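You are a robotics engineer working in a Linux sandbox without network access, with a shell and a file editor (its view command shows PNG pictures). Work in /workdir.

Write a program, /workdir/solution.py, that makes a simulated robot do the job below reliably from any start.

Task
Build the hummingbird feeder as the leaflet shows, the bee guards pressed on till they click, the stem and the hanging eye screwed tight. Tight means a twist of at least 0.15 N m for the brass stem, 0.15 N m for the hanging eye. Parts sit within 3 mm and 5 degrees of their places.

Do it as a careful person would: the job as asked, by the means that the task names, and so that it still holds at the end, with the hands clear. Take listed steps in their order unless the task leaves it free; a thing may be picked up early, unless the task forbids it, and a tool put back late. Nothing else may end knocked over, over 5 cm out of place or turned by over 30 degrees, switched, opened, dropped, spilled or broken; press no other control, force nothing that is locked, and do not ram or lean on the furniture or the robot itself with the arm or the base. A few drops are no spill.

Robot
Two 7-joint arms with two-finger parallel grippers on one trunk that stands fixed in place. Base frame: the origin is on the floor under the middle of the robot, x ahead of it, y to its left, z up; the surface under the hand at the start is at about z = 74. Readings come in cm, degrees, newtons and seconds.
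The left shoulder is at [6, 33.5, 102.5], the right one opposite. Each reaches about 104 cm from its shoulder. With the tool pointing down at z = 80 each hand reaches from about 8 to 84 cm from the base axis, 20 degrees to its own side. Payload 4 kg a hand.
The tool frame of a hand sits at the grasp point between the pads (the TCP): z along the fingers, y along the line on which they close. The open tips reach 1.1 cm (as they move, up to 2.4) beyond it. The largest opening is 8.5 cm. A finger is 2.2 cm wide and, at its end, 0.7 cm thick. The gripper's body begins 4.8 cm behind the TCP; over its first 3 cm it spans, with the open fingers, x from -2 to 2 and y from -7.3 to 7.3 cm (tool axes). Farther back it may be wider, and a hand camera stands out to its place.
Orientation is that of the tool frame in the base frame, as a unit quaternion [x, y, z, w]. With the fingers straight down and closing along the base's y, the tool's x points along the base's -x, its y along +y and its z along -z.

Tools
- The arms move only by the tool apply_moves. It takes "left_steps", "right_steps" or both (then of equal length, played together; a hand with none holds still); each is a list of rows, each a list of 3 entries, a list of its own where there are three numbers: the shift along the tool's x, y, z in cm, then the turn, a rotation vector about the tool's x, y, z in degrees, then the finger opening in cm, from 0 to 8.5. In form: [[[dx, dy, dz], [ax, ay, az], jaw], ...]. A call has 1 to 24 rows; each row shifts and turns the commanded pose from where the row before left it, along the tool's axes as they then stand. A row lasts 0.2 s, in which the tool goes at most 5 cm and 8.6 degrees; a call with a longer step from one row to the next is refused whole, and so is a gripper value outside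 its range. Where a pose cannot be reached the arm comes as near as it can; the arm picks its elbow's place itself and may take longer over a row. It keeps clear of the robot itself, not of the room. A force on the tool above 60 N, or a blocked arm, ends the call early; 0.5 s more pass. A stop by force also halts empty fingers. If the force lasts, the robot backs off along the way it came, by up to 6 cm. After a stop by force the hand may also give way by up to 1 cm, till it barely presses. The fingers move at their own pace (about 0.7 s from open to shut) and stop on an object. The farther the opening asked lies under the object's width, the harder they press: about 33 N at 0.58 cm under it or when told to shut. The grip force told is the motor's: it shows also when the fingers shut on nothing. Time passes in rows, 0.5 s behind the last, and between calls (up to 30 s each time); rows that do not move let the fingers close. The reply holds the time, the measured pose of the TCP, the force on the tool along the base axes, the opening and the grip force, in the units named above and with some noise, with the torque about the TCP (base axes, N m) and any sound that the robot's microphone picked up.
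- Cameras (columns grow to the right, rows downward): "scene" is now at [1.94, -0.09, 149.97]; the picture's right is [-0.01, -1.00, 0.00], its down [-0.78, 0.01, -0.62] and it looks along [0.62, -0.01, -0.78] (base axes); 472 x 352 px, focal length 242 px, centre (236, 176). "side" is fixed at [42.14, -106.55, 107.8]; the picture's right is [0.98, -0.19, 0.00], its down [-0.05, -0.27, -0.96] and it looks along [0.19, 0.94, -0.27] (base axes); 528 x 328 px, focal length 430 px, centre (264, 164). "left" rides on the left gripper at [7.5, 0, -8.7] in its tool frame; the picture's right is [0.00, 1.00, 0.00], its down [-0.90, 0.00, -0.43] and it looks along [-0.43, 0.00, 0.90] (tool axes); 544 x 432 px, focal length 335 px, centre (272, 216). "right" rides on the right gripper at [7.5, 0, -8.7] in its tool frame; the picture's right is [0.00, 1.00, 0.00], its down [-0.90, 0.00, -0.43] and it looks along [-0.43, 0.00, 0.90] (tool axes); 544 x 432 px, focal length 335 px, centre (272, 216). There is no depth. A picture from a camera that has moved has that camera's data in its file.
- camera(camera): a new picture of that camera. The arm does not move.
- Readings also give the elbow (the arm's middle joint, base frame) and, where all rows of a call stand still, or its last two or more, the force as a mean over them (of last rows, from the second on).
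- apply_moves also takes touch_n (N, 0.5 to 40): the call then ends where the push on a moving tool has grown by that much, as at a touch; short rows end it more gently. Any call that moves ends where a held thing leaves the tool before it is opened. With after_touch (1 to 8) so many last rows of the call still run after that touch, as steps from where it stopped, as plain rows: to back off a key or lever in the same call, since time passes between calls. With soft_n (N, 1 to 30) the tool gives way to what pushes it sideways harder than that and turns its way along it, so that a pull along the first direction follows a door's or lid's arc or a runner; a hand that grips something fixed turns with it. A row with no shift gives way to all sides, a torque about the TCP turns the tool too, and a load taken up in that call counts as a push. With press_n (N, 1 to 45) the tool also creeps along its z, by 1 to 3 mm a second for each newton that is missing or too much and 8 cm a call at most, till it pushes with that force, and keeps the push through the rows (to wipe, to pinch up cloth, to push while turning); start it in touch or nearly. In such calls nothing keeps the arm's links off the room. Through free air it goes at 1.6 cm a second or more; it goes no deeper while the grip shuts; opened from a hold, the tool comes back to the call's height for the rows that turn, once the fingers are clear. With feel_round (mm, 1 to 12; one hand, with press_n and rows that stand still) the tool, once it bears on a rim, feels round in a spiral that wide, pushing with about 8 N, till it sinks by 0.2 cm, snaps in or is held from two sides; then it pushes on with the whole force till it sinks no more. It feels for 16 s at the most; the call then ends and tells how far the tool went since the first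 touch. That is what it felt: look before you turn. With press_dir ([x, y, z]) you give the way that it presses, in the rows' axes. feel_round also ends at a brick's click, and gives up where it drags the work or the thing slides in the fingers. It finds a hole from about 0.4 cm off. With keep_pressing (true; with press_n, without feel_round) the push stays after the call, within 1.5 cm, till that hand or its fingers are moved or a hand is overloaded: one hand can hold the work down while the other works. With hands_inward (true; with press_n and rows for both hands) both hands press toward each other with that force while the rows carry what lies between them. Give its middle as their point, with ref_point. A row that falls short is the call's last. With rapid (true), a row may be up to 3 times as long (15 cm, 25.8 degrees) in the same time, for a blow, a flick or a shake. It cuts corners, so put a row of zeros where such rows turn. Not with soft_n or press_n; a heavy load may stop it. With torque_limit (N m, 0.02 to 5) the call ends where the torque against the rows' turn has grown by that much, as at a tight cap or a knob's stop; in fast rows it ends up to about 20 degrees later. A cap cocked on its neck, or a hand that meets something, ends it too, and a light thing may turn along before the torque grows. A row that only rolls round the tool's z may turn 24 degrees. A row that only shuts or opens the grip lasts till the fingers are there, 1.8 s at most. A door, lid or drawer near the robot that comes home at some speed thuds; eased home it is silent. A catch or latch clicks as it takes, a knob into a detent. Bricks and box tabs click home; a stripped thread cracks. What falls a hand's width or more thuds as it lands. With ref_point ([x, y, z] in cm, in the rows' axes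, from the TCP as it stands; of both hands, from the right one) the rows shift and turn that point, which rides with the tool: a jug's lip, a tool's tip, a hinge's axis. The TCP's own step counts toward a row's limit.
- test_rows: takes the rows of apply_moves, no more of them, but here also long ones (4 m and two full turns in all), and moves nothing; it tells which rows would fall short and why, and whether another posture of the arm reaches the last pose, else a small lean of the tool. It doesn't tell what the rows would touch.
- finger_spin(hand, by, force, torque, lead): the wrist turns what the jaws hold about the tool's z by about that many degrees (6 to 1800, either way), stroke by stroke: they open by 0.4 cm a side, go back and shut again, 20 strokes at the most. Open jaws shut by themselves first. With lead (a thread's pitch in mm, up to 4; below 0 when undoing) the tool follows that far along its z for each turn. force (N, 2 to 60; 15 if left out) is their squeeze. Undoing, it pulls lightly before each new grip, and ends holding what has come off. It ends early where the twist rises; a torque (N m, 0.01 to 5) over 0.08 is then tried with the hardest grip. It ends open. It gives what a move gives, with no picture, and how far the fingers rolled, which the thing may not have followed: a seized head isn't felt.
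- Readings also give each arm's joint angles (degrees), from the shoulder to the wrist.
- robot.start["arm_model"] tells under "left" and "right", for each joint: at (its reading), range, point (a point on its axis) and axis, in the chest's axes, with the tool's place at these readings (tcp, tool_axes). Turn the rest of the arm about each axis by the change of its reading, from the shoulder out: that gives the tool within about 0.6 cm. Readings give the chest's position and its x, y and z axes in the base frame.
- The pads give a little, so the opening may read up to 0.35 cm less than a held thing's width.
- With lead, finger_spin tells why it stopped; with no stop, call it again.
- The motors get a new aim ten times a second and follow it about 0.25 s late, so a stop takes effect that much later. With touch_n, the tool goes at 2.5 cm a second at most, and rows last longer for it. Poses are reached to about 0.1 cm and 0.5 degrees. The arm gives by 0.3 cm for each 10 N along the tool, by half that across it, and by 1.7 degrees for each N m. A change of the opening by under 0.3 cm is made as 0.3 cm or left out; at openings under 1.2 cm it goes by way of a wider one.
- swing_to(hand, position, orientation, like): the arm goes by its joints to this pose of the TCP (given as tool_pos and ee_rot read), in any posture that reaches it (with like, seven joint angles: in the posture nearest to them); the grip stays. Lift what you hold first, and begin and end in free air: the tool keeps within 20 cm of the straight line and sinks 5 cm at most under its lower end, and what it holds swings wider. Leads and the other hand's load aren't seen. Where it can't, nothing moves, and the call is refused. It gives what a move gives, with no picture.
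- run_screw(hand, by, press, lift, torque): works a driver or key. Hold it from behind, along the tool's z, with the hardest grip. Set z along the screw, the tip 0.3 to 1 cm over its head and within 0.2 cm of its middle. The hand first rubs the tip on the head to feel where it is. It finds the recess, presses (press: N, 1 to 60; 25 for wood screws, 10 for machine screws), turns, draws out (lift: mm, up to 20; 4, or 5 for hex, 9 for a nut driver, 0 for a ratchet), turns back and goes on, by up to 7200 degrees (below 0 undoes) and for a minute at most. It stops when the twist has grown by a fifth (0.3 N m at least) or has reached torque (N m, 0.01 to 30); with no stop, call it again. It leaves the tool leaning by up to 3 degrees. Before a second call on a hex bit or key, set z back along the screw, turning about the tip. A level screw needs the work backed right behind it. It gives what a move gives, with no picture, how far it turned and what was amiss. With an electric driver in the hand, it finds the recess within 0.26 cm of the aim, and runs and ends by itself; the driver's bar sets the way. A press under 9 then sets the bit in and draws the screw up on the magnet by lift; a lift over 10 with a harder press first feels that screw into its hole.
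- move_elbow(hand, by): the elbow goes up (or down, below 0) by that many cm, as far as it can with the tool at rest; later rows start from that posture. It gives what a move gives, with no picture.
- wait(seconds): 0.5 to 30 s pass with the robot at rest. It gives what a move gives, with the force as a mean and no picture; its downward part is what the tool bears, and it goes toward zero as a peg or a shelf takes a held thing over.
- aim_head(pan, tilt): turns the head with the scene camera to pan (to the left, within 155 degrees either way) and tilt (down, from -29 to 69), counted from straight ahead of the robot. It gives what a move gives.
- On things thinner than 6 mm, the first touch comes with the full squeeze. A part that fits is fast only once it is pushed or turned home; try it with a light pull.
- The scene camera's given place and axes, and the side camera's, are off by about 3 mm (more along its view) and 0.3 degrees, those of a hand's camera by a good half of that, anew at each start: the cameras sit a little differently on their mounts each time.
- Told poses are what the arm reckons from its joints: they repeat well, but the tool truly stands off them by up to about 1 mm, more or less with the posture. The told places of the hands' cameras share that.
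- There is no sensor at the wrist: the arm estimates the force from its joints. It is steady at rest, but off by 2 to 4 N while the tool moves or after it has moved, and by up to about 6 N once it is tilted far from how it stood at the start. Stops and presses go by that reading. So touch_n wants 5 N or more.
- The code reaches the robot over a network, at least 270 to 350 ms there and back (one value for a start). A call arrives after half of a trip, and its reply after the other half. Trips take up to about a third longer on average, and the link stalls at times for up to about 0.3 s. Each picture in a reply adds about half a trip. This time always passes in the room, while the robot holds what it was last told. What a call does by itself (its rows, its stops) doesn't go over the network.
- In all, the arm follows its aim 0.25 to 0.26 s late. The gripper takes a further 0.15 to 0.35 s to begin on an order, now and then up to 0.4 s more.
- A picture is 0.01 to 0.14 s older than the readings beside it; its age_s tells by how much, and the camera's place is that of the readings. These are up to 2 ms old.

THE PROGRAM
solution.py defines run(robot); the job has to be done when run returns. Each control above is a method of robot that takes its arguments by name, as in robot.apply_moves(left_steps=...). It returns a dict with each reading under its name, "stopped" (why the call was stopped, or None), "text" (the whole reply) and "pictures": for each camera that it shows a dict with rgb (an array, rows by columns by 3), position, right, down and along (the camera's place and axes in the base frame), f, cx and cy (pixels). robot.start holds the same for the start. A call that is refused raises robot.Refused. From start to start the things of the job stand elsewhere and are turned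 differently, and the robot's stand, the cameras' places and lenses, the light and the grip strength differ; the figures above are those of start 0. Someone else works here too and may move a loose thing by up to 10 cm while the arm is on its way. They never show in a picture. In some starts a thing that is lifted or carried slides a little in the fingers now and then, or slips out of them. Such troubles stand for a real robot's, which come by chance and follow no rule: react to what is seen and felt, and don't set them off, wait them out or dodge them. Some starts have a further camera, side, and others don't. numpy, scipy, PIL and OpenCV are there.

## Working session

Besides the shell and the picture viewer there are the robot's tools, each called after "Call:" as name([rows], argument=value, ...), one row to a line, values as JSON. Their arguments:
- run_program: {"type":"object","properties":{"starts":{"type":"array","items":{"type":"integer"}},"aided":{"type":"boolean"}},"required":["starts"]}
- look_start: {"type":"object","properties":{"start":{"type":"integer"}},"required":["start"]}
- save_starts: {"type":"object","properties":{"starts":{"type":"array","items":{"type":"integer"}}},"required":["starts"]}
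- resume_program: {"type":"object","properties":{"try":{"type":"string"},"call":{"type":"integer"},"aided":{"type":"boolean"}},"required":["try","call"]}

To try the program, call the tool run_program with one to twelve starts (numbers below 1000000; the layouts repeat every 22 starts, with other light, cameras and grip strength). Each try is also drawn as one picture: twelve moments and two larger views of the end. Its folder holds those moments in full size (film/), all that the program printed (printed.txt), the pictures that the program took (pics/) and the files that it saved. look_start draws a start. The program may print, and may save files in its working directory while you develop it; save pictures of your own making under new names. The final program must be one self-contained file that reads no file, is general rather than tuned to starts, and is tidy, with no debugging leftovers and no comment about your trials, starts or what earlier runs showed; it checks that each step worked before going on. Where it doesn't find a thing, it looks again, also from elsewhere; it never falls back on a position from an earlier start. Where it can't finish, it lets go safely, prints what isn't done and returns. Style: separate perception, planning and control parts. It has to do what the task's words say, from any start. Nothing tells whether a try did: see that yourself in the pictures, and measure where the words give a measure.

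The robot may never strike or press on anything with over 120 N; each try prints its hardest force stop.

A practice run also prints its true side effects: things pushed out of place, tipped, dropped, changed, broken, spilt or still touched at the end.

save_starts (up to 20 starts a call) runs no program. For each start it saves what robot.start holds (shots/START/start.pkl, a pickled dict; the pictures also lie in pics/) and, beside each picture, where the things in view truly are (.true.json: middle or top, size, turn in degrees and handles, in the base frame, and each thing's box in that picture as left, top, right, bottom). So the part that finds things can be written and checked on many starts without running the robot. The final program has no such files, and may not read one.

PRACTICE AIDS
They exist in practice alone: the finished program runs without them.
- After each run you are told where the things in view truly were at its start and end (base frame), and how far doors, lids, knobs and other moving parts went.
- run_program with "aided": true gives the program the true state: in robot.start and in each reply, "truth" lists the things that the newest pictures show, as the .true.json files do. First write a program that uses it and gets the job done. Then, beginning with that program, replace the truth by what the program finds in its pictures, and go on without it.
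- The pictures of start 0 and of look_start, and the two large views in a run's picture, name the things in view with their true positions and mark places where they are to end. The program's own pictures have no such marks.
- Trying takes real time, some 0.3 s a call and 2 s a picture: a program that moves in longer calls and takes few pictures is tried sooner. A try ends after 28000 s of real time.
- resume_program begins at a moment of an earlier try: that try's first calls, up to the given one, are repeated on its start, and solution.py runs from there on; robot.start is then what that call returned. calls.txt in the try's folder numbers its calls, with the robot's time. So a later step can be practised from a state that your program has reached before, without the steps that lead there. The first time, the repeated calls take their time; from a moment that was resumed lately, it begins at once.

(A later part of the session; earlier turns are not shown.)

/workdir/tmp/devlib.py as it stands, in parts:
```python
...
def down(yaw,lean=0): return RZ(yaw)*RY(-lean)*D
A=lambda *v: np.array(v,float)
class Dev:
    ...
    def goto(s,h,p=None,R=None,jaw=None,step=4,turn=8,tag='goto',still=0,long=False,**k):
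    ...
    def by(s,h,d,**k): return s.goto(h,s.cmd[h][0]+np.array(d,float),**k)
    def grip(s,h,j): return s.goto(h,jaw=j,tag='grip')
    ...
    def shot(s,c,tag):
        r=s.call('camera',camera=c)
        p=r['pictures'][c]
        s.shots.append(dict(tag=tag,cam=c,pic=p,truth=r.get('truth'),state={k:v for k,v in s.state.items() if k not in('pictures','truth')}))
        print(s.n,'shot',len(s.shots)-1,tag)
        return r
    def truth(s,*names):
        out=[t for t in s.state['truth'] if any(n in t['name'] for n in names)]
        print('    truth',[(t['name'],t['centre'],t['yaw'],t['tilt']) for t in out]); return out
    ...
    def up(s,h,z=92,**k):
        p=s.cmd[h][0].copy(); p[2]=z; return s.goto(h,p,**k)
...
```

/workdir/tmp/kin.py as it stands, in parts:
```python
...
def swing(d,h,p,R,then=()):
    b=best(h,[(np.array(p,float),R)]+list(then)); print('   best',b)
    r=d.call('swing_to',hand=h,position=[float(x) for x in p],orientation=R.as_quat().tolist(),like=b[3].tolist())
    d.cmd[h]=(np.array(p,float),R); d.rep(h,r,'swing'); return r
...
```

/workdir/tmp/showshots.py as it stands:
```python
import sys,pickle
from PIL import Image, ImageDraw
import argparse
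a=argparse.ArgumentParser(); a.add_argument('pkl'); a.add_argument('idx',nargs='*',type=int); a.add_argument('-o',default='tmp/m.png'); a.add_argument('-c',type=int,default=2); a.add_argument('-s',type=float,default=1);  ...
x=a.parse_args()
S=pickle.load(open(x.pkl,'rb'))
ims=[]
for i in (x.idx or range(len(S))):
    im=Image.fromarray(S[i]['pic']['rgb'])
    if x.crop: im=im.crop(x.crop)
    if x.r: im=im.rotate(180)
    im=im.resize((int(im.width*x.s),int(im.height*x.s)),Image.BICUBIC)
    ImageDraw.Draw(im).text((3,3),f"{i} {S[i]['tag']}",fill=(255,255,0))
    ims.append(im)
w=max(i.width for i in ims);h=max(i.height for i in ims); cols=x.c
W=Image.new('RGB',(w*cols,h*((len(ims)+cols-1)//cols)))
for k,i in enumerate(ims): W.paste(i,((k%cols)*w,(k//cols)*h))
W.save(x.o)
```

Call:
resume_program(try="007_start0", call=100, aided=true)

```text
start 0: the program ran to its end; ended at 418 s after 33 calls; force stops 0; side effects: none; picture: runs/013_start0/film.png
truly, at the start (base frame, cm): nectar dish middle [68.1, -3.5, 77.2], turned 57.0 degrees; perch ring middle [65.4, 23.5, 74.8], turned -76.0 degrees; feeder cover middle [63.2, -29.7, 75.4], turned -166.0 degrees; flower middle [47.5, 9.9, 74.6], turned 104.0 degrees; flower middle [86.9, -34.9, 74.6], turned 130.0 degrees; flower middle [63.2, -57.0, 74.6], turned 154.0 degrees; flower middle [44.2, -8.5, 74.6], turned 125.0 degrees; flower middle [48.7, -30.1, 74.6], turned -152.0 degrees; ant moat middle [34.6, 16.3, 75.4], turned 140.0 degrees; bee guard middle [73.7, -46.7, 74.8], turned 88.0 degrees; bee guard middle [46.8, -52.6, 74.8], turned 72.0 degrees; bee guard middle [68.8, -46.7, 74.8], turned 77.0 degrees; bee guard middle [65.1, -42.8, 74.8], turned -21.0 degrees; bee guard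 middle [46.0, -42.7, 74.8], turned 141.0 degrees; brass stem middle [42.9, 18.3, 75.0], turned -52.0 degrees; hanging eye middle [43.8, 37.4, 74.8], turned -132.0 degrees
truly, at the end (base frame, cm): nectar dish middle [57.6, -5.0, 77.2], turned 36.0 degrees; perch ring middle [57.6, -5.1, 76.3], turned -95.0 degrees; feeder cover middle [57.6, -4.9, 78.3], turned 174.0 degrees; flower middle [47.5, 9.9, 74.6], turned 104.0 degrees; flower middle [86.9, -34.9, 74.6], turned 130.0 degrees; flower middle [63.2, -57.0, 74.6], turned 154.0 degrees; flower middle [44.2, -8.5, 74.6], turned 125.0 degrees; flower middle [48.7, -30.1, 74.6], turned -152.0 degrees; ant moat middle [34.6, 16.3, 75.4], turned 140.0 degrees; bee guard middle [73.7, -46.7, 74.8], turned 88.0 degrees; bee guard middle [46.8, -52.6, 74.8], turned 72.0 degrees; bee guard middle [68.8, -46.7, 74.8], turned 77.0 degrees; bee guard middle [65.1, -42.8, 74.8], turned -21.0 degrees; bee guard middle [46.0, -42.7, 74.8], turned 141.0 degrees; brass stem middle [57.6, -5.0, 84.1], turned 52.0 degrees; hanging eye middle [43.8, 37.4, 74.8], turned -132.0 degrees
err [ 0.21  0.07 -0.06] [ 0.3  0.1 -0.3] F [2.5, 2.9, -1.7] [-0.2, -0.37, 0.1] w 2.57 32.8 q [ -2  65 -59  77  41  47  36] 
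(37.0, 16.0)
20 397.2 arc l [57.65 -4.26 81.93] err [ 0.19  0.03 -0.03] [ 0.4  0.  -0.5] F [2.5, 1.1, -2.0] [0.04, -0.17, 0.13] w 2.61 32.8 q [ -2  67 -61  74  40  51  42] 
(36.0, 17.0)
21 399.1 arc l [57.7  -4.25 81.94] err [ 0.18  0.05 -0.02] [ 0.2  0.  -0.4] F [3.3, 1.9, -1.4] [-0.15, -0.15, 0.17] w 2.61 32.7 q [ -2  68 -62  71  40  55  49] 
(37.0, 16.0)
22 400.9 arc l [57.76 -4.27 81.94] err [ 0.18  0.04 -0.02] [ 0.3 -0.   0.1] F [2.9, 1.0, -1.2] [-0.32, -0.41, -0.03] w 2.57 33.0 q [ -1  70 -64  68  40  59  55] 
(37.0, 16.0)
23 402.8 arc l [57.79 -4.31 81.93] err [ 0.15  0.02 -0.03] [ 0.5  0.1 -0.2] F [2.7, 0.5, -0.6] [-0.25, -0.25, 0.14] w 2.51 32.9 q [  0  71 -65  65  40  62  60] 
(37.0, 16.0)
24 404.6 arc l [57.86 -4.33 81.93] err [ 0.16  0.02 -0.03] [ 0.4 -0.1 -0.2] F [2.8, 0.2, -1.7] [-0.19, -0.18, 0.4] w 2.51 32.6 q [  1  73 -67  61  41  67  65] 
(37.0, 16.0)
25 406.4 arc l [57.94 -4.35 81.95] err [ 0.18  0.03 -0.01] [ 0.5  0.2 -0.6] F [2.5, -0.1, -1.2] [-0.23, -0.21, 0.38] w 2.57 32.8 q [  2  74 -68  58  41  71  71] 
(36.0, 16.0)
26 408.3 arc l [57.97 -4.43 81.96] err [ 0.16 -0.01 -0.  ] [ 0.3  0.2 -0.5] F [2.4, 0.9, -1.7] [-0.33, -0.16, 0.25] w 2.61 32.6 q [  4  76 -68  53  41  75  77] 
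(36.0, 16.0)
27 410.1 arc l [57.98 -4.5  81.95] err [ 0.12 -0.05 -0.01] [ 0.1  0.  -0.2] F [2.8, -0.3, -1.3] [-0.33, -0.19, 0.14] w 2.61 32.9 q [  6  76 -69  49  41  80  83] 
(36.0, 16.0)
28 411.9 arc l [57.99 -4.54 81.96] err [ 0.09 -0.04 -0.  ] [ 0.1  0.  -0. ] F [3.0, 1.0, 0.0] [-0.36, -0.27, 0.03] w 2.57 32.5 q [  8  77 -69  44  41  84  89] 
(37.0, 16.0)
29 shot 2 tight
30 413.9 grip l [57.81 -4.44 81.89] err [-0.09  0.06 -0.07] [ 0.  -0.1  0.1] F [-0.3, 0.1, -1.0] [-0.18, 0.02, 0.01] w 3.6 0.1 q [  7  77 -69  45  41  83  89] 
(37.0, 16.0)
31 415.3 goto l [59.97 -2.43 88.29] err [-0.03 -0.03 -0.02] [ 0.2 -0.1 -0. ] F [0.1, -1.0, -0.6] [-0.03, 0.03, -0.12] w 3.6 0.0 q [  9  74 -69  36  39  93  92] 
32 416.9 goto l [ 59.94  -2.38 100.01] err [-0.06  0.02  0.01] [ 0.2 -0.1 -0. ] F [0.5, -0.3, -1.1] [-0.02, 0.17, -0.14] w 3.6 0.1 q [ 18  68 -67  13  37 111  97] 
33 418.3 goto r [ 56.84 -11.15  90.97] err [-0.08 -0.12 -1.03] [-0.1  0.6  0.5] F [-1.3, -0.1, 0.2] [0.06, -0.15, -0.08] w 0.0 26.1 q [-19  43 -39  92 -11  43 -97] 
(36.0, 16.0)
    truth [('nectar dish', [57.6, -5.0, 77.2], 36.0, 0), ('feeder cover', [57.6, -4.9, 78.3], 174.0, 0)]
```

```bash
cd /workdir; cut -c1-200 runs/013_start0/printed.txt | head -36
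```

```text
1 354.6 grip l [57.3  -5.06 88.1 ] err [ 0.    0.   -0.01] [0. 0. 0.] F [-0.5, -0.4, -0.5] [-0.06, -0.05, 0.04] w 3.6 0.0 q [34 54 -8 51  7 76 21] 
2 356.1 goto l [57.24 -5.09 98.05] err [-0.06 -0.03  0.05] [0.1 0.1 0.1] F [0.5, 0.0, 0.0] [-0.14, 0.0, -0.03] w 3.6 0.1 q [34 52 -8 38  7 92 22] 
3 358.0 goto r [ 49.61 -11.2   95.01] err [-0.02 -0.03  0.01] [-0.1  0.  -0.2] F [-2.1, 0.0, -0.2] [0.06, -0.25, -0.22] w 0.0 25.8 q [-37  39 -75 134 132  27  78] 
   best (np.float64(25.0), np.float64(29.986477562745392), np.float64(30.0), array([-19.74,  47.65, -41.69,  95.  ,  -7.41,  36.65, -98.17]))
4 367.9 swing r [ 56.83 -11.12  86.36] err [0.06 0.03 0.01] [-0.  -0.  -0.2] F [0.1, -0.2, -1.1] [0.26, 0.23, 0.08] w 0.0 26.6 q [-19  48 -40  94 -10  37 -95] 
5 369.1 goto r [ 56.72 -11.16  81.29] err [-0.05 -0.01 -0.06] [-0.2 -0.2 -0.3] F [-0.5, -1.1, 0.9] [0.05, 0.04, 0.02] w 0.0 26.3 q [-18  54 -38  96  -9  31 -92] 
6 371.8 goto r [ 56.8  -11.17  80.4 ] err [ 0.03 -0.02  0.55] [-0.1 -0.1 -0.3] F [-1.4, -0.2, 1.0] [0.09, -0.05, -0.12] w 0.0 26.5 q [-18  54 -38  96  -9  30 -92] stopped in row 8 (right hand): the fo
7 373.8 rows r [ 56.84 -11.14  80.37] err [ 0.07  0.01 -0.03] [ 0.2 -0.4 -0.5] F [-4.4, -2.3, 19.7] [0.06, 0.04, -0.11] w 0.0 22.8 q [-18  55 -38  96  -9  30 -91] 
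(39.0, 36.0)
   best (np.float64(25.0), np.float64(27.668920240508925), np.float64(30.0), array([  3.3 ,  42.88, -44.95,  94.67,  38.79,  32.49,  -7.94]))
8 377.8 swing l [55.29 -1.99 88.38] err [-0.    0.    0.07] [ 0.1 -0.   0. ] F [0.2, 0.7, -0.8] [-0.03, -0.26, -0.17] w 3.6 0.1 q [  4  43 -43  94  37  32  -6] 
9 380.2 goto l [56.95 -4.46 81.92] err [-0.04 -0.04 -0.04] [ 0.1 -0.   0. ] F [-0.6, 1.3, 0.8] [0.0, -0.26, -0.12] w 3.6 0.1 q [ 11  50 -36  91  40  26  -9] 
10 shot 0 nut
11 shot 1 nut
12 382.6 grip l [56.99 -4.37 81.87] err [-0.    0.05 -0.09] [ 0.2 -0.   0.1] F [-1.8, 2.3, -0.2] [-0.06, -0.43, -0.03] w 2.57 32.9 q [ 11  50 -36  91  40  26  -9] 
(39.0, 37.0)
13 384.4 arc l [57.04 -4.36 81.89] err [-0.    0.02 -0.07] [ 0.3  0.  -0.1] F [-0.6, 2.8, -0.6] [0.15, -0.35, 0.05] w 2.57 33.1 q [  8  52 -40  90  41  28  -2] 
(39.0, 32.0)
14 386.2 arc l [57.11 -4.31 81.87] err [ 0.01  0.04 -0.09] [ 0.2 -0.2  0.1] F [-0.2, 3.9, 0.0] [0.08, -0.31, -0.1] w 2.51 32.4 q [  5  54 -44  88  41  31   5] 
(39.0, 28.0)
15 388.0 arc l [57.15 -4.27 81.87] err [-0.01  0.06 -0.09] [ 0.4  0.  -0.2] F [0.6, 1.4, -0.3] [-0.1, -0.29, 0.0] w 2.51 32.8 q [  3  56 -47  87  41  33  11] 
(39.0, 24.0)
16 389.9 arc l [57.25 -4.24 81.9 ] err [ 0.03  0.07 -0.06] [ 0.1 -0.1 -0.3] F [0.9, 2.0, -0.6] [0.06, -0.22, 0.03] w 2.51 32.2 q [  1  59 -51  84  42  37  17] 
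(38.0, 22.0)
17 391.8 arc l [57.39 -4.26 81.89] err [ 0.11  0.04 -0.07] [ 0.3  0.2 -0.4] F [1.7, 1.7, -1.3] [-0.27, -0.2, 0.17] w 2.51 33.3 q [ -1  61 -54  83  41  40  23] 
(38.0, 19.0)
18 393.6 arc l [57.5  -4.25 81.9 ] err [ 0.16  0.04 -0.06] [ 0.5  0.2 -0.5] F [3.1, 1.7, -1.1] [-0.09, -0.23, 0.29] w 2.51 33.0 q [ -1  63 -56  80  41  43  30] 
(37.0, 17.0)
19 395.4 arc l [57.61 -4.22 81.9 ] err [ 0.21  0.07 -0.06] [ 0.3  0.1 -0.3] F [2.5, 2.9, -1.7] [-0.2, -0.37, 0.1] w 2.57 32.8 q [ -2  65 -59  77  41  47  36] 
(37.0, 16.0)
20 397.2 arc l [57.65 -4.26 81.93] err [ 0.19  0.03 -0.03] [ 0.4  0.  -0.5] F [2.5, 1.1, -2.0] [0.04, -0.17, 0.13] w 2.61 32.8 q [ -2  67 -61  74  40  51  42] 
(36.0, 17.0)
21 399.1 arc l [57.7  -4.25 81.94] err [ 0.18  0.05 -0.02] [ 0.2  0.  -0.4] F [3.3, 1.9, -1.4] [-0.15, -0.15, 0.17] w 2.61 32.7 q [ -2  68 -62  71  40  55  49] 
(37.0, 16.0)
22 400.9 arc l [57.76 -4.27 81.94] err [ 0.18  0.04 -0.02] [ 0.3 -0.   0.1] F [2.9, 1.0, -1.2] [-0.32, -0.41, -0.03] w 2.57 33.0 q [ -1  70 -64  68  40  59  55] 
(37.0, 16.0)
```

```bash
cd /workdir; tail -n 3 runs/013_start0/calls.txt; cat >> tmp/kin.py <<'E'
def near(d,name,p):
    return min([t for t in d.state['truth'] if name in t['name']],key=lambda t:np.linalg.norm(np.array(t['centre'][:2])-p[:2]))
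def port(d,k):
    t=near(d,'cover',A(0,0)); a=np.radians(t['yaw']-90+72*k); return A(*t['centre'][:2],0)+5.1*A(np.cos(a),np.sin(a),0), np.degrees(a)
E
cat tmp/devlib.py tmp/kin.py > solution.py; cat >> solution.py <<'E'
def main(d):
    h='right'
    d.goto('left',[45,35,100]); d.up(h,98,jaw=4.4)
    P,a=port(d,2); print(P,a)   # a about 228
    R=down(a-180+33)
    F=A(48.7,-30.1,0)
    swing(d,h,F+[0,0,88],R,[(F+[0,0,77],R),(P+[0,0,80],R)]); d.shot(h,'pre')
    d.up(h,76.7,step=2); d.shot(h,'at'); d.grip(h,0); d.shot(h,'held'); print(near(d,'flower',F)); d.up(h,88); d.goto(h,P+[0,0,88]); d.shot(h,'over'); d.up(h,85.5); d.shot(h,'over')
    d.up(h,83)
    for off in [(0,0),(0,.1),(0,.2),(0,.3),(.1,0),(.2,0),(-.2,0),(0,0)]:
        P,a=port(d,2); f=near(d,'flower',d.cmd[h][0]); e=P-f['centre']; e[2]=0
        d.by(h,e+R.apply([*off,0])); f=near(d,'flower',P); print('OFF',off,R.inv().apply(f['centre']-P)[:2])
        d.by(h,[0,0,-1.5],step=0.1,touch_n=5); f=near(d,'flower',P); print('    ->',f['centre'],f['tilt'],R.inv().apply(f['centre']-port(d,2)[0])[:2]); d.truth('cover')
        d.up(h,83,step=0.5)
    d.by(h,[0,0,-2.8],step=0.2,touch_n=5); d.shot(h,'on'); d.grip(h,4.2); d.up(h,90,step=2); d.shot(h,'done'); print(near(d,'flower',P))
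E
```

```text
131 415.3 s apply_moves
132 416.9 s apply_moves
133 418.3 s apply_moves
```

Call:
resume_program(try="013_start0", call=133, aided=true)

```text
start 0: the program ran to its end; ended at 490 s after 43 calls; force stops 0; side effects: none; picture: runs/014_start0/film.png
truly, at the start (base frame, cm): nectar dish middle [68.1, -3.5, 77.2], turned 57.0 degrees; perch ring middle [65.4, 23.5, 74.8], turned -76.0 degrees; feeder cover middle [63.2, -29.7, 75.4], turned -166.0 degrees; flower middle [47.5, 9.9, 74.6], turned 104.0 degrees; flower middle [86.9, -34.9, 74.6], turned 130.0 degrees; flower middle [63.2, -57.0, 74.6], turned 154.0 degrees; flower middle [44.2, -8.5, 74.6], turned 125.0 degrees; flower middle [48.7, -30.1, 74.6], turned -152.0 degrees; ant moat middle [34.6, 16.3, 75.4], turned 140.0 degrees; bee guard middle [73.7, -46.7, 74.8], turned 88.0 degrees; bee guard middle [46.8, -52.6, 74.8], turned 72.0 degrees; bee guard middle [68.8, -46.7, 74.8], turned 77.0 degrees; bee guard middle [65.1, -42.8, 74.8], turned -21.0 degrees; bee guard middle [46.0, -42.7, 74.8], turned 141.0 degrees; brass stem middle [42.9, 18.3, 75.0], turned -52.0 degrees; hanging eye middle [43.8, 37.4, 74.8], turned -132.0 degrees
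truly, at the end (base frame, cm): nectar dish middle [57.2, -5.3, 77.2], turned 36.0 degrees; perch ring middle [57.3, -5.4, 76.3], turned -96.0 degrees; feeder cover middle [57.3, -5.2, 78.3], turned 173.0 degrees; flower middle [47.5, 9.9, 74.6], turned 104.0 degrees; flower middle [86.9, -34.9, 74.6], turned 130.0 degrees; flower middle [63.2, -57.0, 74.6], turned 154.0 degrees; flower middle [44.2, -8.5, 74.6], turned 125.0 degrees; flower middle [53.8, -9.0, 78.4], turned -152.0 degrees; ant moat middle [34.6, 16.3, 75.4], turned 140.0 degrees; bee guard middle [73.7, -46.7, 74.8], turned 88.0 degrees; bee guard middle [46.8, -52.6, 74.8], turned 72.0 degrees; bee guard middle [68.8, -46.7, 74.8], turned 77.0 degrees; bee guard middle [65.1, -42.8, 74.8], turned -21.0 degrees; bee guard middle [46.0, -42.7, 74.8], turned 141.0 degrees; brass stem middle [57.2, -5.3, 84.1], turned 52.0 degrees; hanging eye middle [43.8, 37.4, 74.8], turned -132.0 degrees
53.9, -9.0, 80.2] 1 [ 0.01 -0.01]
    truth [('feeder cover', [57.3, -5.2, 78.3], 174.0, 0)]
32 471.0 goto r [53.77 -9.16 83.08] err [ 0.03 -0.05  0.08] [-0.2 -0.1  0. ] F [-1.7, 0.8, -1.4] [0.02, -0.32, -0.22] w 3.0 33.2 q [   8   48  -33   84   28   57 -147] 
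33 472.1 goto r [53.86 -8.84 83.  ] err [ 0.   -0.04  0.  ] [-0.2 -0.1  0. ] F [-0.5, -0.5, 0.7] [0.16, -0.33, -0.15] w 3.0 32.9 q [   8   48  -33   84   28   57 -147] 
OFF (-0.2, 0) [-0.19  0.02]
34 474.8 goto r [53.95 -8.87 82.37] err [ 0.09 -0.07  0.87] [-0.2 -0.1  0. ] F [-2.6, -0.4, 1.6] [0.1, -0.3, 0.08] w 3.0 32.4 q [   8   48  -32   84   28   56 -147] stopped in row 10 (right hand): the force on the tool changed by as much as was asked; the commanded pose now lies on the row's line, as far along as the tool got
    -> [53.9, -8.9, 80.2] 0 [-0.09  0.  ]
    truth [('feeder cover', [57.3, -5.2, 78.3], 174.0, 0)]
35 476.1 goto r [53.93 -8.79 82.98] err [ 0.07  0.01 -0.02] [-0.2 -0.1  0. ] F [-1.8, -2.2, -1.2] [0.43, -0.23, -0.04] w 3.0 32.9 q [   8   48  -32   84   28   57 -147] 
36 477.1 goto r [53.83 -9.02 83.01] err [ 0.08 -0.03  0.01] [-0.2 -0.1  0. ] F [-2.0, -1.0, -0.4] [0.23, -0.41, 0.02] w 3.0 32.6 q [   8   48  -32   84   28   56 -147] 
OFF (0, 0) [0.02 0.08]
37 480.9 goto r [53.82 -8.99 81.44] err [ 0.07  0.   -0.06] [-0.2 -0.1  0. ] F [0.3, -0.2, -0.2] [-0.01, 0.18, 0.07] w 3.0 32.8 q [   9   49  -32   85   29   54 -147] 
    -> [53.8, -9.0, 79.3] 0 [0.02 0.08]
    truth [('feeder cover', [57.3, -5.2, 78.3], 174.0, 0)]
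38 482.3 goto r [53.81 -8.97 83.01] err [0.06 0.02 0.01] [-0.2 -0.1  0.1] F [-0.8, -0.4, -1.8] [0.02, -0.08, 0.23] w 3.0 32.9 q [   9   48  -32   84   28   56 -147] 
39 486.0 goto r [53.77 -8.98 80.51] err [0.02 0.01 0.31] [-0.2 -0.1  0. ] F [-0.8, 1.0, 0.6] [-0.15, -0.19, 0.04] w 3.0 32.3 q [   9   50  -30   85   28   53 -147] stopped in row 14 (right hand): the force on the tool changed by as much as was asked; the commanded pose now lies on the row's line, as far along as the tool got
40 shot 5 on
41 488.0 grip r [53.79 -8.98 80.51] err [0.04 0.01 0.  ] [-0.2 -0.1  0. ] F [-0.8, 1.0, 0.0] [-0.15, -0.22, 0.03] w 4.19 0.1 q [   9   50  -30   85   28   53 -147] 
42 489.8 goto r [53.8  -9.05 90.02] err [ 0.05 -0.06  0.02] [-0.1 -0.2  0.1] F [-0.7, -0.8, -1.1] [0.29, -0.17, 0.11] w 4.19 0.0 q [   8   42  -33   80   24   65 -144] 
43 shot 6 done
{'name': 'flower', 'centre': [53.8, -9.0, 78.4], 'size': [3.0, 2.9, 1.2], 'yaw': -152.0, 'tilt': 0, 'foot_top_z': [77.8, 79.0]}
```

```bash
cd /workdir; cut -c1-200 runs/014_start0/printed.txt;  python3 tmp/showshots.py runs/014_start0/shots.pkl 1 2 3 4 5 6 -r -c 3
```

```text
1 421.5 goto l [ 45.03  35.03 100.08] err [0.03 0.03 0.08] [ 0.2 -0.   0.2] F [0.7, -1.6, -0.4] [0.08, 0.19, -0.16] w 3.6 0.0 q [-50  54 -83  81  30  97 105] 
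2 422.8 goto r [ 56.85 -11.22  97.98] err [-0.01 -0.06 -0.02] [0. 0. 0.] F [-1.4, -0.6, -0.3] [0.12, -0.07, -0.22] w 4.39 0.1 q [ -19   37  -39   86  -13   52 -100] 
[54.19 -8.69  0.  ] 228.00000000000003
   best (np.float64(24.25), np.float64(25.436179732507384), np.float64(25.0), array([ -25.91,   33.9 ,  -45.01,  104.31,   29.16,   54.04, -130.93]))
3 425.8 swing r [ 48.7  -30.1   87.98] err [ 0.    0.   -0.02] [-0.2 -0.1  0. ] F [-1.8, -0.3, -0.4] [0.09, -0.19, 0.04] w 4.39 0.0 q [ -24   34  -40  103   27   53 -128] 
4 shot 0 pre
5 428.3 goto r [ 48.69 -30.09  76.65] err [-0.01  0.01 -0.05] [-0.3 -0.1  0. ] F [0.0, -1.1, -0.4] [0.32, -0.18, 0.14] w 4.39 0.0 q [ -17   45  -31  109   37   37 -136] 
6 shot 1 at
7 430.6 grip r [ 48.74 -30.11  76.73] err [ 0.04 -0.01  0.03] [-0.2 -0.1  0. ] F [-0.6, -1.1, 0.0] [0.18, -0.12, 0.15] w 3.0 32.3 q [ -17   45  -31  109   36   37 -136] 
8 shot 2 held
{'name': 'flower', 'centre': [48.7, -30.1, 74.6], 'size': [3.0, 2.9, 1.2], 'yaw': -152.0, 'tilt': 0, 'foot_top_z': [74.0, 75.2]}
9 432.6 goto r [ 48.69 -30.07  88.07] err [-0.01  0.03  0.07] [-0.1 -0.1 -0.1] F [-0.7, -1.0, -0.8] [0.07, 0.04, 0.07] w 3.0 33.0 q [ -24   34  -40  103   27   53 -128] 
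10 434.6 goto r [54.26 -8.63 87.96] err [ 0.07  0.06 -0.04] [0.1 0.1 0.1] F [-1.5, -1.5, 0.8] [0.32, -0.4, 0.02] w 3.0 32.9 q [   7   45  -36   80   28   64 -147] 
11 shot 3 over
12 436.1 goto r [54.17 -8.62 85.58] err [-0.02  0.07  0.08] [ 0.2 -0.1 -0.1] F [0.2, -1.1, -0.2] [0.18, 0.04, 0.0] w 3.0 33.0 q [   8   47  -35   82   29   61 -147] 
13 shot 4 over
14 437.6 goto r [54.23 -8.65 83.04] err [0.04 0.04 0.04] [ 0.2 -0.1 -0.1] F [-1.7, 0.0, 0.0] [-0.14, -0.13, 0.23] w 3.0 32.7 q [   8   48  -34   83   30   57 -148] 
15 438.6 goto r [54.09 -8.7  83.06] err [ 0.02 -0.02  0.06] [ 0.2 -0.  -0.1] F [-0.6, -1.3, 0.2] [0.06, -0.06, 0.12] w 3.0 32.8 q [   8   48  -34   83   30   57 -148] 
OFF (0, 0) [0.02 0.08]
16 442.4 goto r [54.13 -8.7  81.48] err [ 0.06 -0.02 -0.02] [ 0.2 -0.  -0.1] F [-0.7, -1.5, 1.2] [0.25, -0.23, 0.1] w 3.0 33.2 q [   8   50  -34   84   32   56 -150] 
    -> [54.1, -8.7, 79.4] 0 [0.02 0.08]
    truth [('feeder cover', [57.6, -4.9, 78.3], 174.0, 0)]
17 443.9 goto r [54.1  -8.68 83.11] err [0.03 0.   0.11] [ 0.2 -0.1  0.1] F [-1.4, -0.3, -2.1] [0.11, -0.21, 0.04] w 3.0 32.9 q [   8   49  -35   83   30   58 -149] 
18 444.9 goto r [54.09 -8.7  83.07] err [ 0.03 -0.05  0.07] [ 0.2 -0.1 -0.1] F [-1.4, -0.4, -2.0] [0.12, -0.21, 0.05] w 3.0 32.7 q [   8   49  -35   83   30   58 -149] 
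OFF (0, 0.1) [0.02 0.08]
19 447.6 goto r [54.11 -8.68 82.27] err [ 0.05 -0.03  0.77] [ 0.2 -0.  -0.1] F [0.0, -0.5, 1.7] [0.08, 0.06, 0.02] w 3.0 32.8 q [   8   49  -34   84   31   57 -149] stopped in row 9 (right hand): the 
    -> [54.1, -8.7, 80.2] 0 [0.02 0.08]
    truth [('feeder cover', [57.6, -4.9, 78.3], 174.0, 0)]
20 448.9 goto r [54.14 -8.65 83.08] err [0.08 0.   0.08] [ 0.2 -0.1 -0.1] F [-0.8, -1.8, -1.4] [0.41, -0.04, 0.07] w 3.0 33.4 q [   8   49  -34   83   30   57 -149] 
21 450.0 goto r [53.9  -8.63 83.05] err [ 0.05 -0.02  0.05] [ 0.2 -0.  -0.1] F [-0.2, -0.9, -2.4] [0.19, 0.0, -0.04] w 3.0 32.8 q [   8   48  -34   84   30   57 -149] 
OFF (0, 0.2) [0.05 0.28]
22 452.5 goto r [53.95 -8.6  82.44] err [0.1  0.01 0.94] [ 0.2 -0.  -0.1] F [-0.7, -1.8, -0.1] [0.32, -0.07, -0.03] w 3.0 32.4 q [   8   49  -34   84   30   56 -149] stopped in row 8 (right hand): the
    -> [54.0, -8.6, 80.3] 0 [-0.16  0.21]
    truth [('feeder cover', [57.6, -5.0, 78.3], 174.0, 0)]
23 453.7 goto r [53.92 -8.57 83.04] err [0.07 0.04 0.04] [ 0.2 -0.1 -0.1] F [-0.7, -0.3, -0.3] [0.13, -0.14, 0.12] w 3.0 31.9 q [   8   48  -34   84   30   57 -149] 
24 454.7 goto r [53.89 -8.7  83.01] err [0.05 0.06 0.01] [ 0.1 -0.1 -0.1] F [-0.9, -0.1, 0.7] [0.06, -0.23, 0.0] w 3.0 32.8 q [   8   48  -34   84   30   57 -148] 
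OFF (0, 0.3) [-0.04  0.3 ]
25 457.9 goto r [53.94 -8.73 82.24] err [0.1  0.03 0.74] [ 0.2 -0.  -0.1] F [-0.3, -0.8, -1.6] [0.3, 0.12, 0.08] w 3.0 32.8 q [   8   49  -33   84   30   56 -149] stopped in row 12 (right hand): the f
    -> [54.0, -8.7, 80.1] 0 [-0.04 -0.07]
    truth [('feeder cover', [57.4, -5.0, 78.3], 173.0, 0)]
26 459.2 goto r [53.85 -8.71 83.1 ] err [0.01 0.05 0.1 ] [ 0.2 -0.1 -0.1] F [-1.1, -0.9, -2.0] [0.3, -0.22, 0.17] w 3.0 32.8 q [   8   48  -34   84   30   57 -148] 
27 460.2 goto r [53.85 -8.85 83.05] err [-0.    0.04  0.05] [ 0.1 -0.1 -0.1] F [-0.5, -0.7, -0.8] [0.2, -0.03, 0.07] w 3.0 32.8 q [   8   48  -34   84   30   57 -148] 
OFF (0.1, 0) [0.09 0.11]
28 464.1 goto r [53.87 -8.89 81.6 ] err [ 0.02 -0.    0.1 ] [ 0.2 -0.  -0.1] F [-0.7, -1.1, 0.0] [0.16, -0.07, 0.19] w 3.0 32.5 q [   8   49  -33   85   30   55 -148] 
    -> [53.9, -8.9, 79.5] 0 [-0.03  0.03]
    truth [('feeder cover', [57.4, -5.2, 78.3], 173.0, 0)]
29 465.5 goto r [53.94 -8.89 83.14] err [ 0.09 -0.    0.14] [ 0.2 -0.1 -0.1] F [-0.9, -0.4, -1.3] [-0.03, -0.14, -0.02] w 3.0 32.4 q [   8   48  -33   84   29   57 -148] 
30 466.6 goto r [53.8  -9.12 83.11] err [ 0.06 -0.01  0.11] [ 0.2 -0.1 -0.1] F [0.2, -0.3, -0.2] [-0.02, 0.01, 0.24] w 3.0 33.3 q [   8   48  -33   84   29   56 -148] 
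OFF (0.2, 0) [0.19 0.09]
31 469.8 goto r [53.84 -9.06 82.29] err [0.1  0.05 0.79] [ 0.3 -0.3 -0.1] F [0.8, -0.1, 1.5] [0.14, 0.16, 0.14] w 3.0 32.9 q [   8   48  -33   85   29   55 -148] stopped in row 12 (right hand): the fo
    -> [53.9, -9.0, 80.2] 1 [ 0.01 -0.01]
    truth [('feeder cover', [57.3, -5.2, 78.3], 174.0, 0)]
32 471.0 goto r [53.77 -9.16 83.08] err [ 0.03 -0.05  0.08] [-0.2 -0.1  0. ] F [-1.7, 0.8, -1.4] [0.02, -0.32, -0.22] w 3.0 33.2 q [   8   48  -33   84   28   57 -147] 
33 472.1 goto r [53.86 -8.84 83.  ] err [ 0.   -0.04  0.  ] [-0.2 -0.1  0. ] F [-0.5, -0.5, 0.7] [0.16, -0.33, -0.15] w 3.0 32.9 q [   8   48  -33   84   28   57 -147] 
OFF (-0.2, 0) [-0.19  0.02]
34 474.8 goto r [53.95 -8.87 82.37] err [ 0.09 -0.07  0.87] [-0.2 -0.1  0. ] F [-2.6, -0.4, 1.6] [0.1, -0.3, 0.08] w 3.0 32.4 q [   8   48  -32   84   28   56 -147] stopped in row 10 (right hand): the
    -> [53.9, -8.9, 80.2] 0 [-0.09  0.  ]
    truth [('feeder cover', [57.3, -5.2, 78.3], 174.0, 0)]
35 476.1 goto r [53.93 -8.79 82.98] err [ 0.07  0.01 -0.02] [-0.2 -0.1  0. ] F [-1.8, -2.2, -1.2] [0.43, -0.23, -0.04] w 3.0 32.9 q [   8   48  -32   84   28   57 -147] 
36 477.1 goto r [53.83 -9.02 83.01] err [ 0.08 -0.03  0.01] [-0.2 -0.1  0. ] F [-2.0, -1.0, -0.4] [0.23, -0.41, 0.02] w 3.0 32.6 q [   8   48  -32   84   28   56 -147] 
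OFF (0, 0) [0.02 0.08]
37 480.9 goto r [53.82 -8.99 81.44] err [ 0.07  0.   -0.06] [-0.2 -0.1  0. ] F [0.3, -0.2, -0.2] [-0.01, 0.18, 0.07] w 3.0 32.8 q [   9   49  -32   85   29   54 -147] 
    -> [53.8, -9.0, 79.3] 0 [0.02 0.08]
    truth [('feeder cover', [57.3, -5.2, 78.3], 174.0, 0)]
38 482.3 goto r [53.81 -8.97 83.01] err [0.06 0.02 0.01] [-0.2 -0.1  0.1] F [-0.8, -0.4, -1.8] [0.02, -0.08, 0.23] w 3.0 32.9 q [   9   48  -32   84   28   56 -147] 
39 486.0 goto r [53.77 -8.98 80.51] err [0.02 0.01 0.31] [-0.2 -0.1  0. ] F [-0.8, 1.0, 0.6] [-0.15, -0.19, 0.04] w 3.0 32.3 q [   9   50  -30   85   28   53 -147] stopped in row 14 (right hand): the 
40 shot 5 on
41 488.0 grip r [53.79 -8.98 80.51] err [0.04 0.01 0.  ] [-0.2 -0.1  0. ] F [-0.8, 1.0, 0.0] [-0.15, -0.22, 0.03] w 4.19 0.1 q [   9   50  -30   85   28   53 -147] 
42 489.8 goto r [53.8  -9.05 90.02] err [ 0.05 -0.06  0.02] [-0.1 -0.2  0.1] F [-0.7, -0.8, -1.1] [0.29, -0.17, 0.11] w 4.19 0.0 q [   8   42  -33   80   24   65 -144] 
43 shot 6 done
{'name': 'flower', 'centre': [53.8, -9.0, 78.4], 'size': [3.0, 2.9, 1.2], 'yaw': -152.0, 'tilt': 0, 'foot_top_z': [77.8, 79.0]}
```

View /workdir/tmp/m.png

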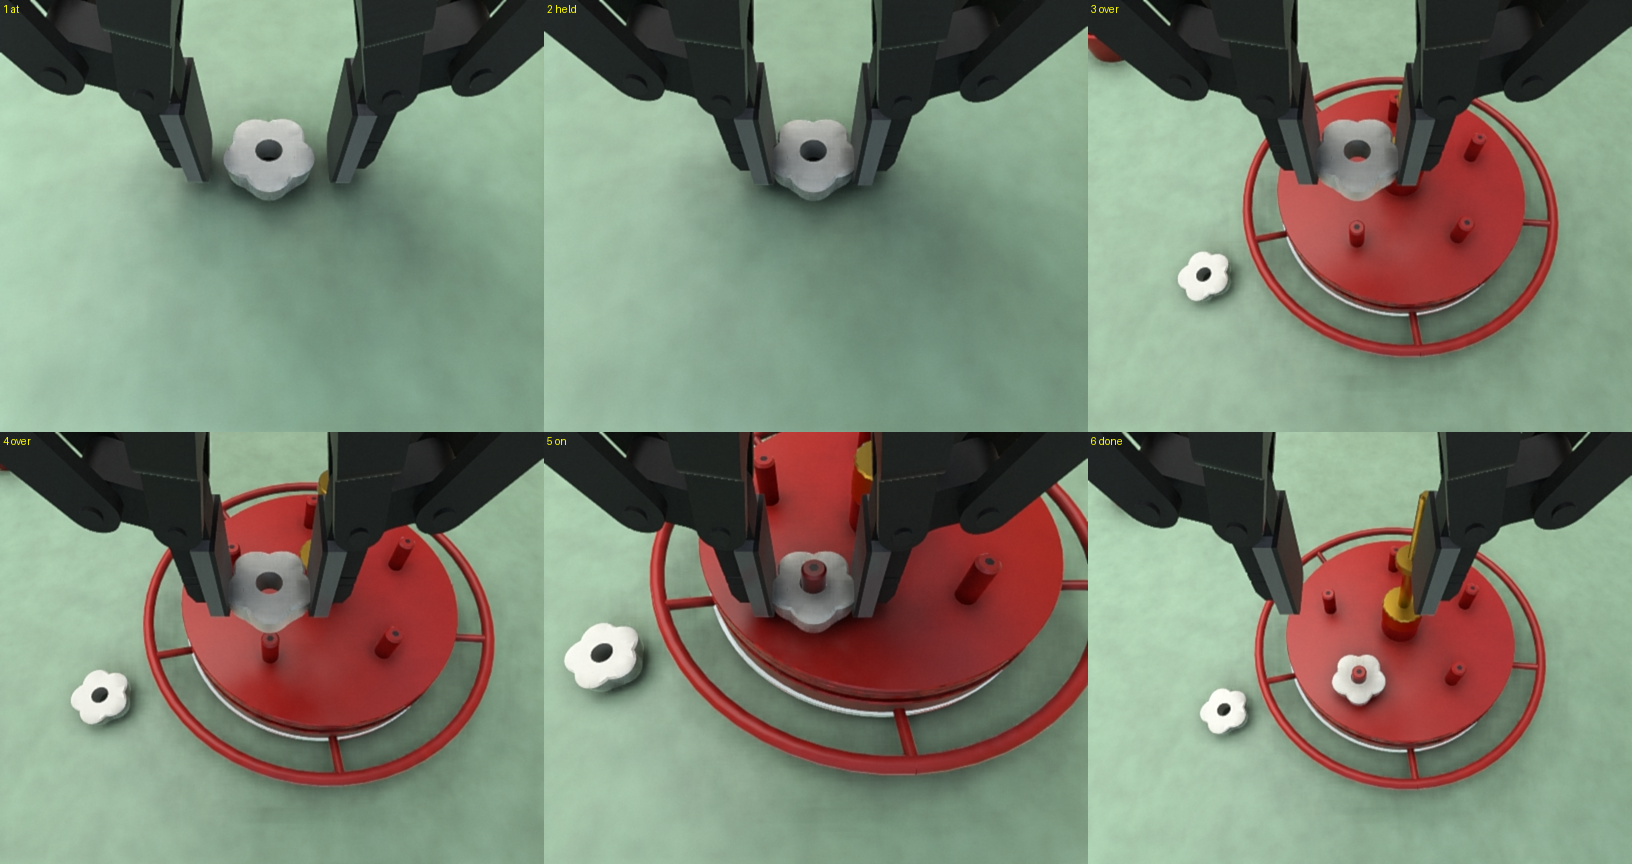

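```bash
cd /workdir; tail -n 3 runs/014_start0/calls.txt; cat tmp/devlib.py tmp/kin.py > solution.py; cat >> solution.py <<'E'
def main(d):
    h='right'
    d.up(h,96,jaw=3)
    P,a=port(d,2); R=d.cmd[h][1]
    F=A(46.0,-42.7,0)
    d.goto(h,F+[0,0,96]); d.up(h,86); d.shot(h,'pre')
    d.up(h,76.9,step=2); d.shot(h,'at'); d.grip(h,0); d.shot(h,'held'); print(near(d,'guard',F)); d.up(h,92); d.goto(h,P+[0,0,92]); d.up(h,85.5); d.shot(h,'over')
    d.up(h,83.2)
    f=near(d,'guard',d.cmd[h][0]); e=P-f['centre']; e[2]=0
    d.by(h,e+R.apply([0.12,0,0]))
    for F in(6,10,10,10,10):
        r=d.by(h,[0,0,-1.5],step=0.1,touch_n=F); f=near(d,'guard',P); print('    ->',f['centre'],f['tilt'],R.inv().apply(f['centre']-port(d,2)[0])[:2],[k for k in r if 'sound' in k], r.get('sound'))
        if 'click' in r['text']: print(r['text']); print(r.keys()); break
    d.shot(h,'on'); d.grip(h,3); d.up(h,90,step=2); d.shot(h,'done'); print(near(d,'guard',P)); d.up(h,98); d.goto(h,[45,-35,98])
    h='left'; M=A(34.6,16.3,0); C=A(*near(d,'dish',P)['centre'][:2],0); R=down(90); d.grip(h,6.6)
    swing(d,h,M+[0,0,90],R,[(M+[0,0,77],R),(C+[0,0,92],R)]); d.shot(h,'pre')
    d.up(h,77.5,step=2); d.grip(h,0); d.shot(h,'held'); print(near(d,'moat',M)); d.up(h,97); d.goto(h,C+[0,0,97]); d.shot(h,'over'); d.up(h,92.8); d.shot(h,'over')
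    f=near(d,'moat',C); e=C-f['centre']; e[2]=0;  d.by(h,e+R.apply([0.15,0,0])); print(near(d,'moat',M))
    for F in(6,10):
        r=d.by(h,[0,0,-4.5],step=0.2,touch_n=F); print(near(d,'moat',M)); d.truth('dish')
    d.shot(h,'on'); d.grip(h,6.6); d.up(h,97,step=2); d.shot(h,'done'); print(near(d,'moat',M))
E
```

```text
174 488.0 s apply_moves
175 489.8 s apply_moves
176 490.1 s camera
```

Call:
resume_program(try="014_start0", call=175, aided=true)

```text
start 0: the program ran to its end; ended at 559 s after 43 calls; force stops 0; side effects: none; picture: runs/015_start0/film.png
truly, at the start (base frame, cm): nectar dish middle [68.1, -3.5, 77.2], turned 57.0 degrees; perch ring middle [65.4, 23.5, 74.8], turned -76.0 degrees; feeder cover middle [63.2, -29.7, 75.4], turned -166.0 degrees; flower middle [47.5, 9.9, 74.6], turned 104.0 degrees; flower middle [86.9, -34.9, 74.6], turned 130.0 degrees; flower middle [63.2, -57.0, 74.6], turned 154.0 degrees; flower middle [44.2, -8.5, 74.6], turned 125.0 degrees; flower middle [48.7, -30.1, 74.6], turned -152.0 degrees; ant moat middle [34.6, 16.3, 75.4], turned 140.0 degrees; bee guard middle [73.7, -46.7, 74.8], turned 88.0 degrees; bee guard middle [46.8, -52.6, 74.8], turned 72.0 degrees; bee guard middle [68.8, -46.7, 74.8], turned 77.0 degrees; bee guard middle [65.1, -42.8, 74.8], turned -21.0 degrees; bee guard middle [46.0, -42.7, 74.8], turned 141.0 degrees; brass stem middle [42.9, 18.3, 75.0], turned -52.0 degrees; hanging eye middle [43.8, 37.4, 74.8], turned -132.0 degrees
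truly, at the end (base frame, cm): nectar dish middle [57.2, -5.4, 77.2], turned 37.0 degrees; perch ring middle [57.3, -5.5, 76.3], turned -95.0 degrees; feeder cover middle [57.3, -5.3, 78.3], turned 174.0 degrees; flower middle [47.5, 9.9, 74.6], turned 104.0 degrees; flower middle [86.9, -34.9, 74.6], turned 130.0 degrees; flower middle [63.2, -57.0, 74.6], turned 154.0 degrees; flower middle [44.2, -8.5, 74.6], turned 125.0 degrees; flower middle [53.8, -9.1, 78.4], turned -152.0 degrees; ant moat middle [57.2, -5.5, 86.4], turned 137.0 degrees; bee guard middle [73.7, -46.7, 74.8], turned 88.0 degrees; bee guard middle [46.8, -52.6, 74.8], turned 72.0 degrees; bee guard middle [68.8, -46.7, 74.8], turned 77.0 degrees; bee guard middle [65.1, -42.8, 74.8], turned -21.0 degrees; bee guard middle [53.9, -9.1, 80.0], turned 140.0 degrees; brass stem middle [57.2, -5.4, 84.1], turned 53.0 degrees; hanging eye middle [43.8, 37.4, 74.8], turned -132.0 degrees
 -0.06] w 4.79 32.6 q [  0  41 -43 127  55  33   5] 
31 shot 7 held
{'name': 'ant moat', 'centre': [34.6, 16.3, 75.4], 'size': [4.9, 4.9, 2.8], 'yaw': 140.0, 'tilt': 0, 'foot_top_z': [74.0, 76.8]}
32 543.3 goto l [34.56 16.32 96.97] err [-0.04  0.02 -0.03] [-0.   0.  -0.2] F [-0.3, 0.2, -1.4] [-0.08, 0.13, -0.09] w 4.79 33.2 q [-25  23 -73 111  24  64  32] 
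33 546.6 goto l [57.19 -5.31 97.01] err [-0.01  0.09  0.01] [ 0.2 -0.  -0.2] F [-0.3, -0.6, -0.8] [0.0, -0.1, -0.08] w 4.79 32.7 q [ 23  57 -50  40  41  94  37] 
34 shot 8 over
35 549.1 goto l [57.28 -5.37 92.68] err [ 0.08  0.03 -0.12] [-0.  -0.2 -0.2] F [-1.2, 0.5, 0.5] [-0.27, -0.21, -0.08] w 4.79 33.1 q [ 22  59 -50  46  41  88  35] 
36 shot 9 over
37 550.5 goto l [57.13 -5.67 92.74] err [ 0.03 -0.02 -0.06] [-0.  -0.2 -0.2] F [-0.1, 0.2, -0.6] [-0.18, 0.02, -0.03] w 4.79 32.3 q [ 22  59 -50  46  41  88  35] 
{'name': 'ant moat', 'centre': [57.1, -5.6, 90.7], 'size': [4.9, 4.9, 2.8], 'yaw': 140.0, 'tilt': 0, 'foot_top_z': [89.3, 92.1]}
38 552.7 goto l [57.18 -5.59 92.07] err [0.08 0.06 3.77] [-0.  -0.2 -0.2] F [0.3, 0.2, 0.8] [-0.07, 0.05, -0.04] w 4.79 32.8 q [ 22  59 -49  47  41  87  35] stopped in row 7 (left hand): the force on the tool changed by as much as was asked; the commanded pose now lies on the row's line, as far along as the tool got
{'name': 'ant moat', 'centre': [57.2, -5.5, 90.0], 'size': [4.9, 4.9, 2.8], 'yaw': 140.0, 'tilt': 0, 'foot_top_z': [88.6, 91.5]}
    truth [('nectar dish', [57.2, -5.4, 77.2], 37.0, 0)]
39 554.7 goto l [57.19 -5.71 92.06] err [ 0.09 -0.06  4.49] [ 0.2 -0.  -0.2] F [-0.1, 0.4, 0.5] [-0.15, -0.03, -0.04] w 4.79 32.2 q [ 22  59 -49  47  41  86  35] stopped in row 6 (left hand): the force on the tool changed by as much as was asked; the commanded pose now lies on the row's line, as far along as the tool got
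{'name': 'ant moat', 'centre': [57.2, -5.6, 90.0], 'size': [4.9, 4.9, 2.8], 'yaw': 139.0, 'tilt': 4, 'foot_top_z': [88.4, 91.6]}
    truth [('nectar dish', [57.2, -5.4, 77.2], 37.0, 0)]
40 shot 10 on
41 556.6 grip l [57.19 -5.69 92.09] err [ 0.09 -0.04  0.03] [ 0.2 -0.  -0.2] F [0.1, 0.6, 0.8] [-0.19, 0.0, -0.03] w 6.6 0.0 q [ 22  59 -49  47  41  86  35] 
42 558.0 goto l [57.15 -5.64 96.99] err [ 0.05  0.01 -0.01] [ 0.2 -0.  -0.2] F [-0.5, -0.2, -0.6] [-0.09, -0.23, -0.18] w 6.6 0.0 q [ 24  57 -49  40  39  93  37] 
43 shot 11 done
{'name': 'ant moat', 'centre': [57.2, -5.5, 86.4], 'size': [4.9, 4.9, 2.8], 'yaw': 137.0, 'tilt': 0, 'foot_top_z': [85.0, 87.8]}
```

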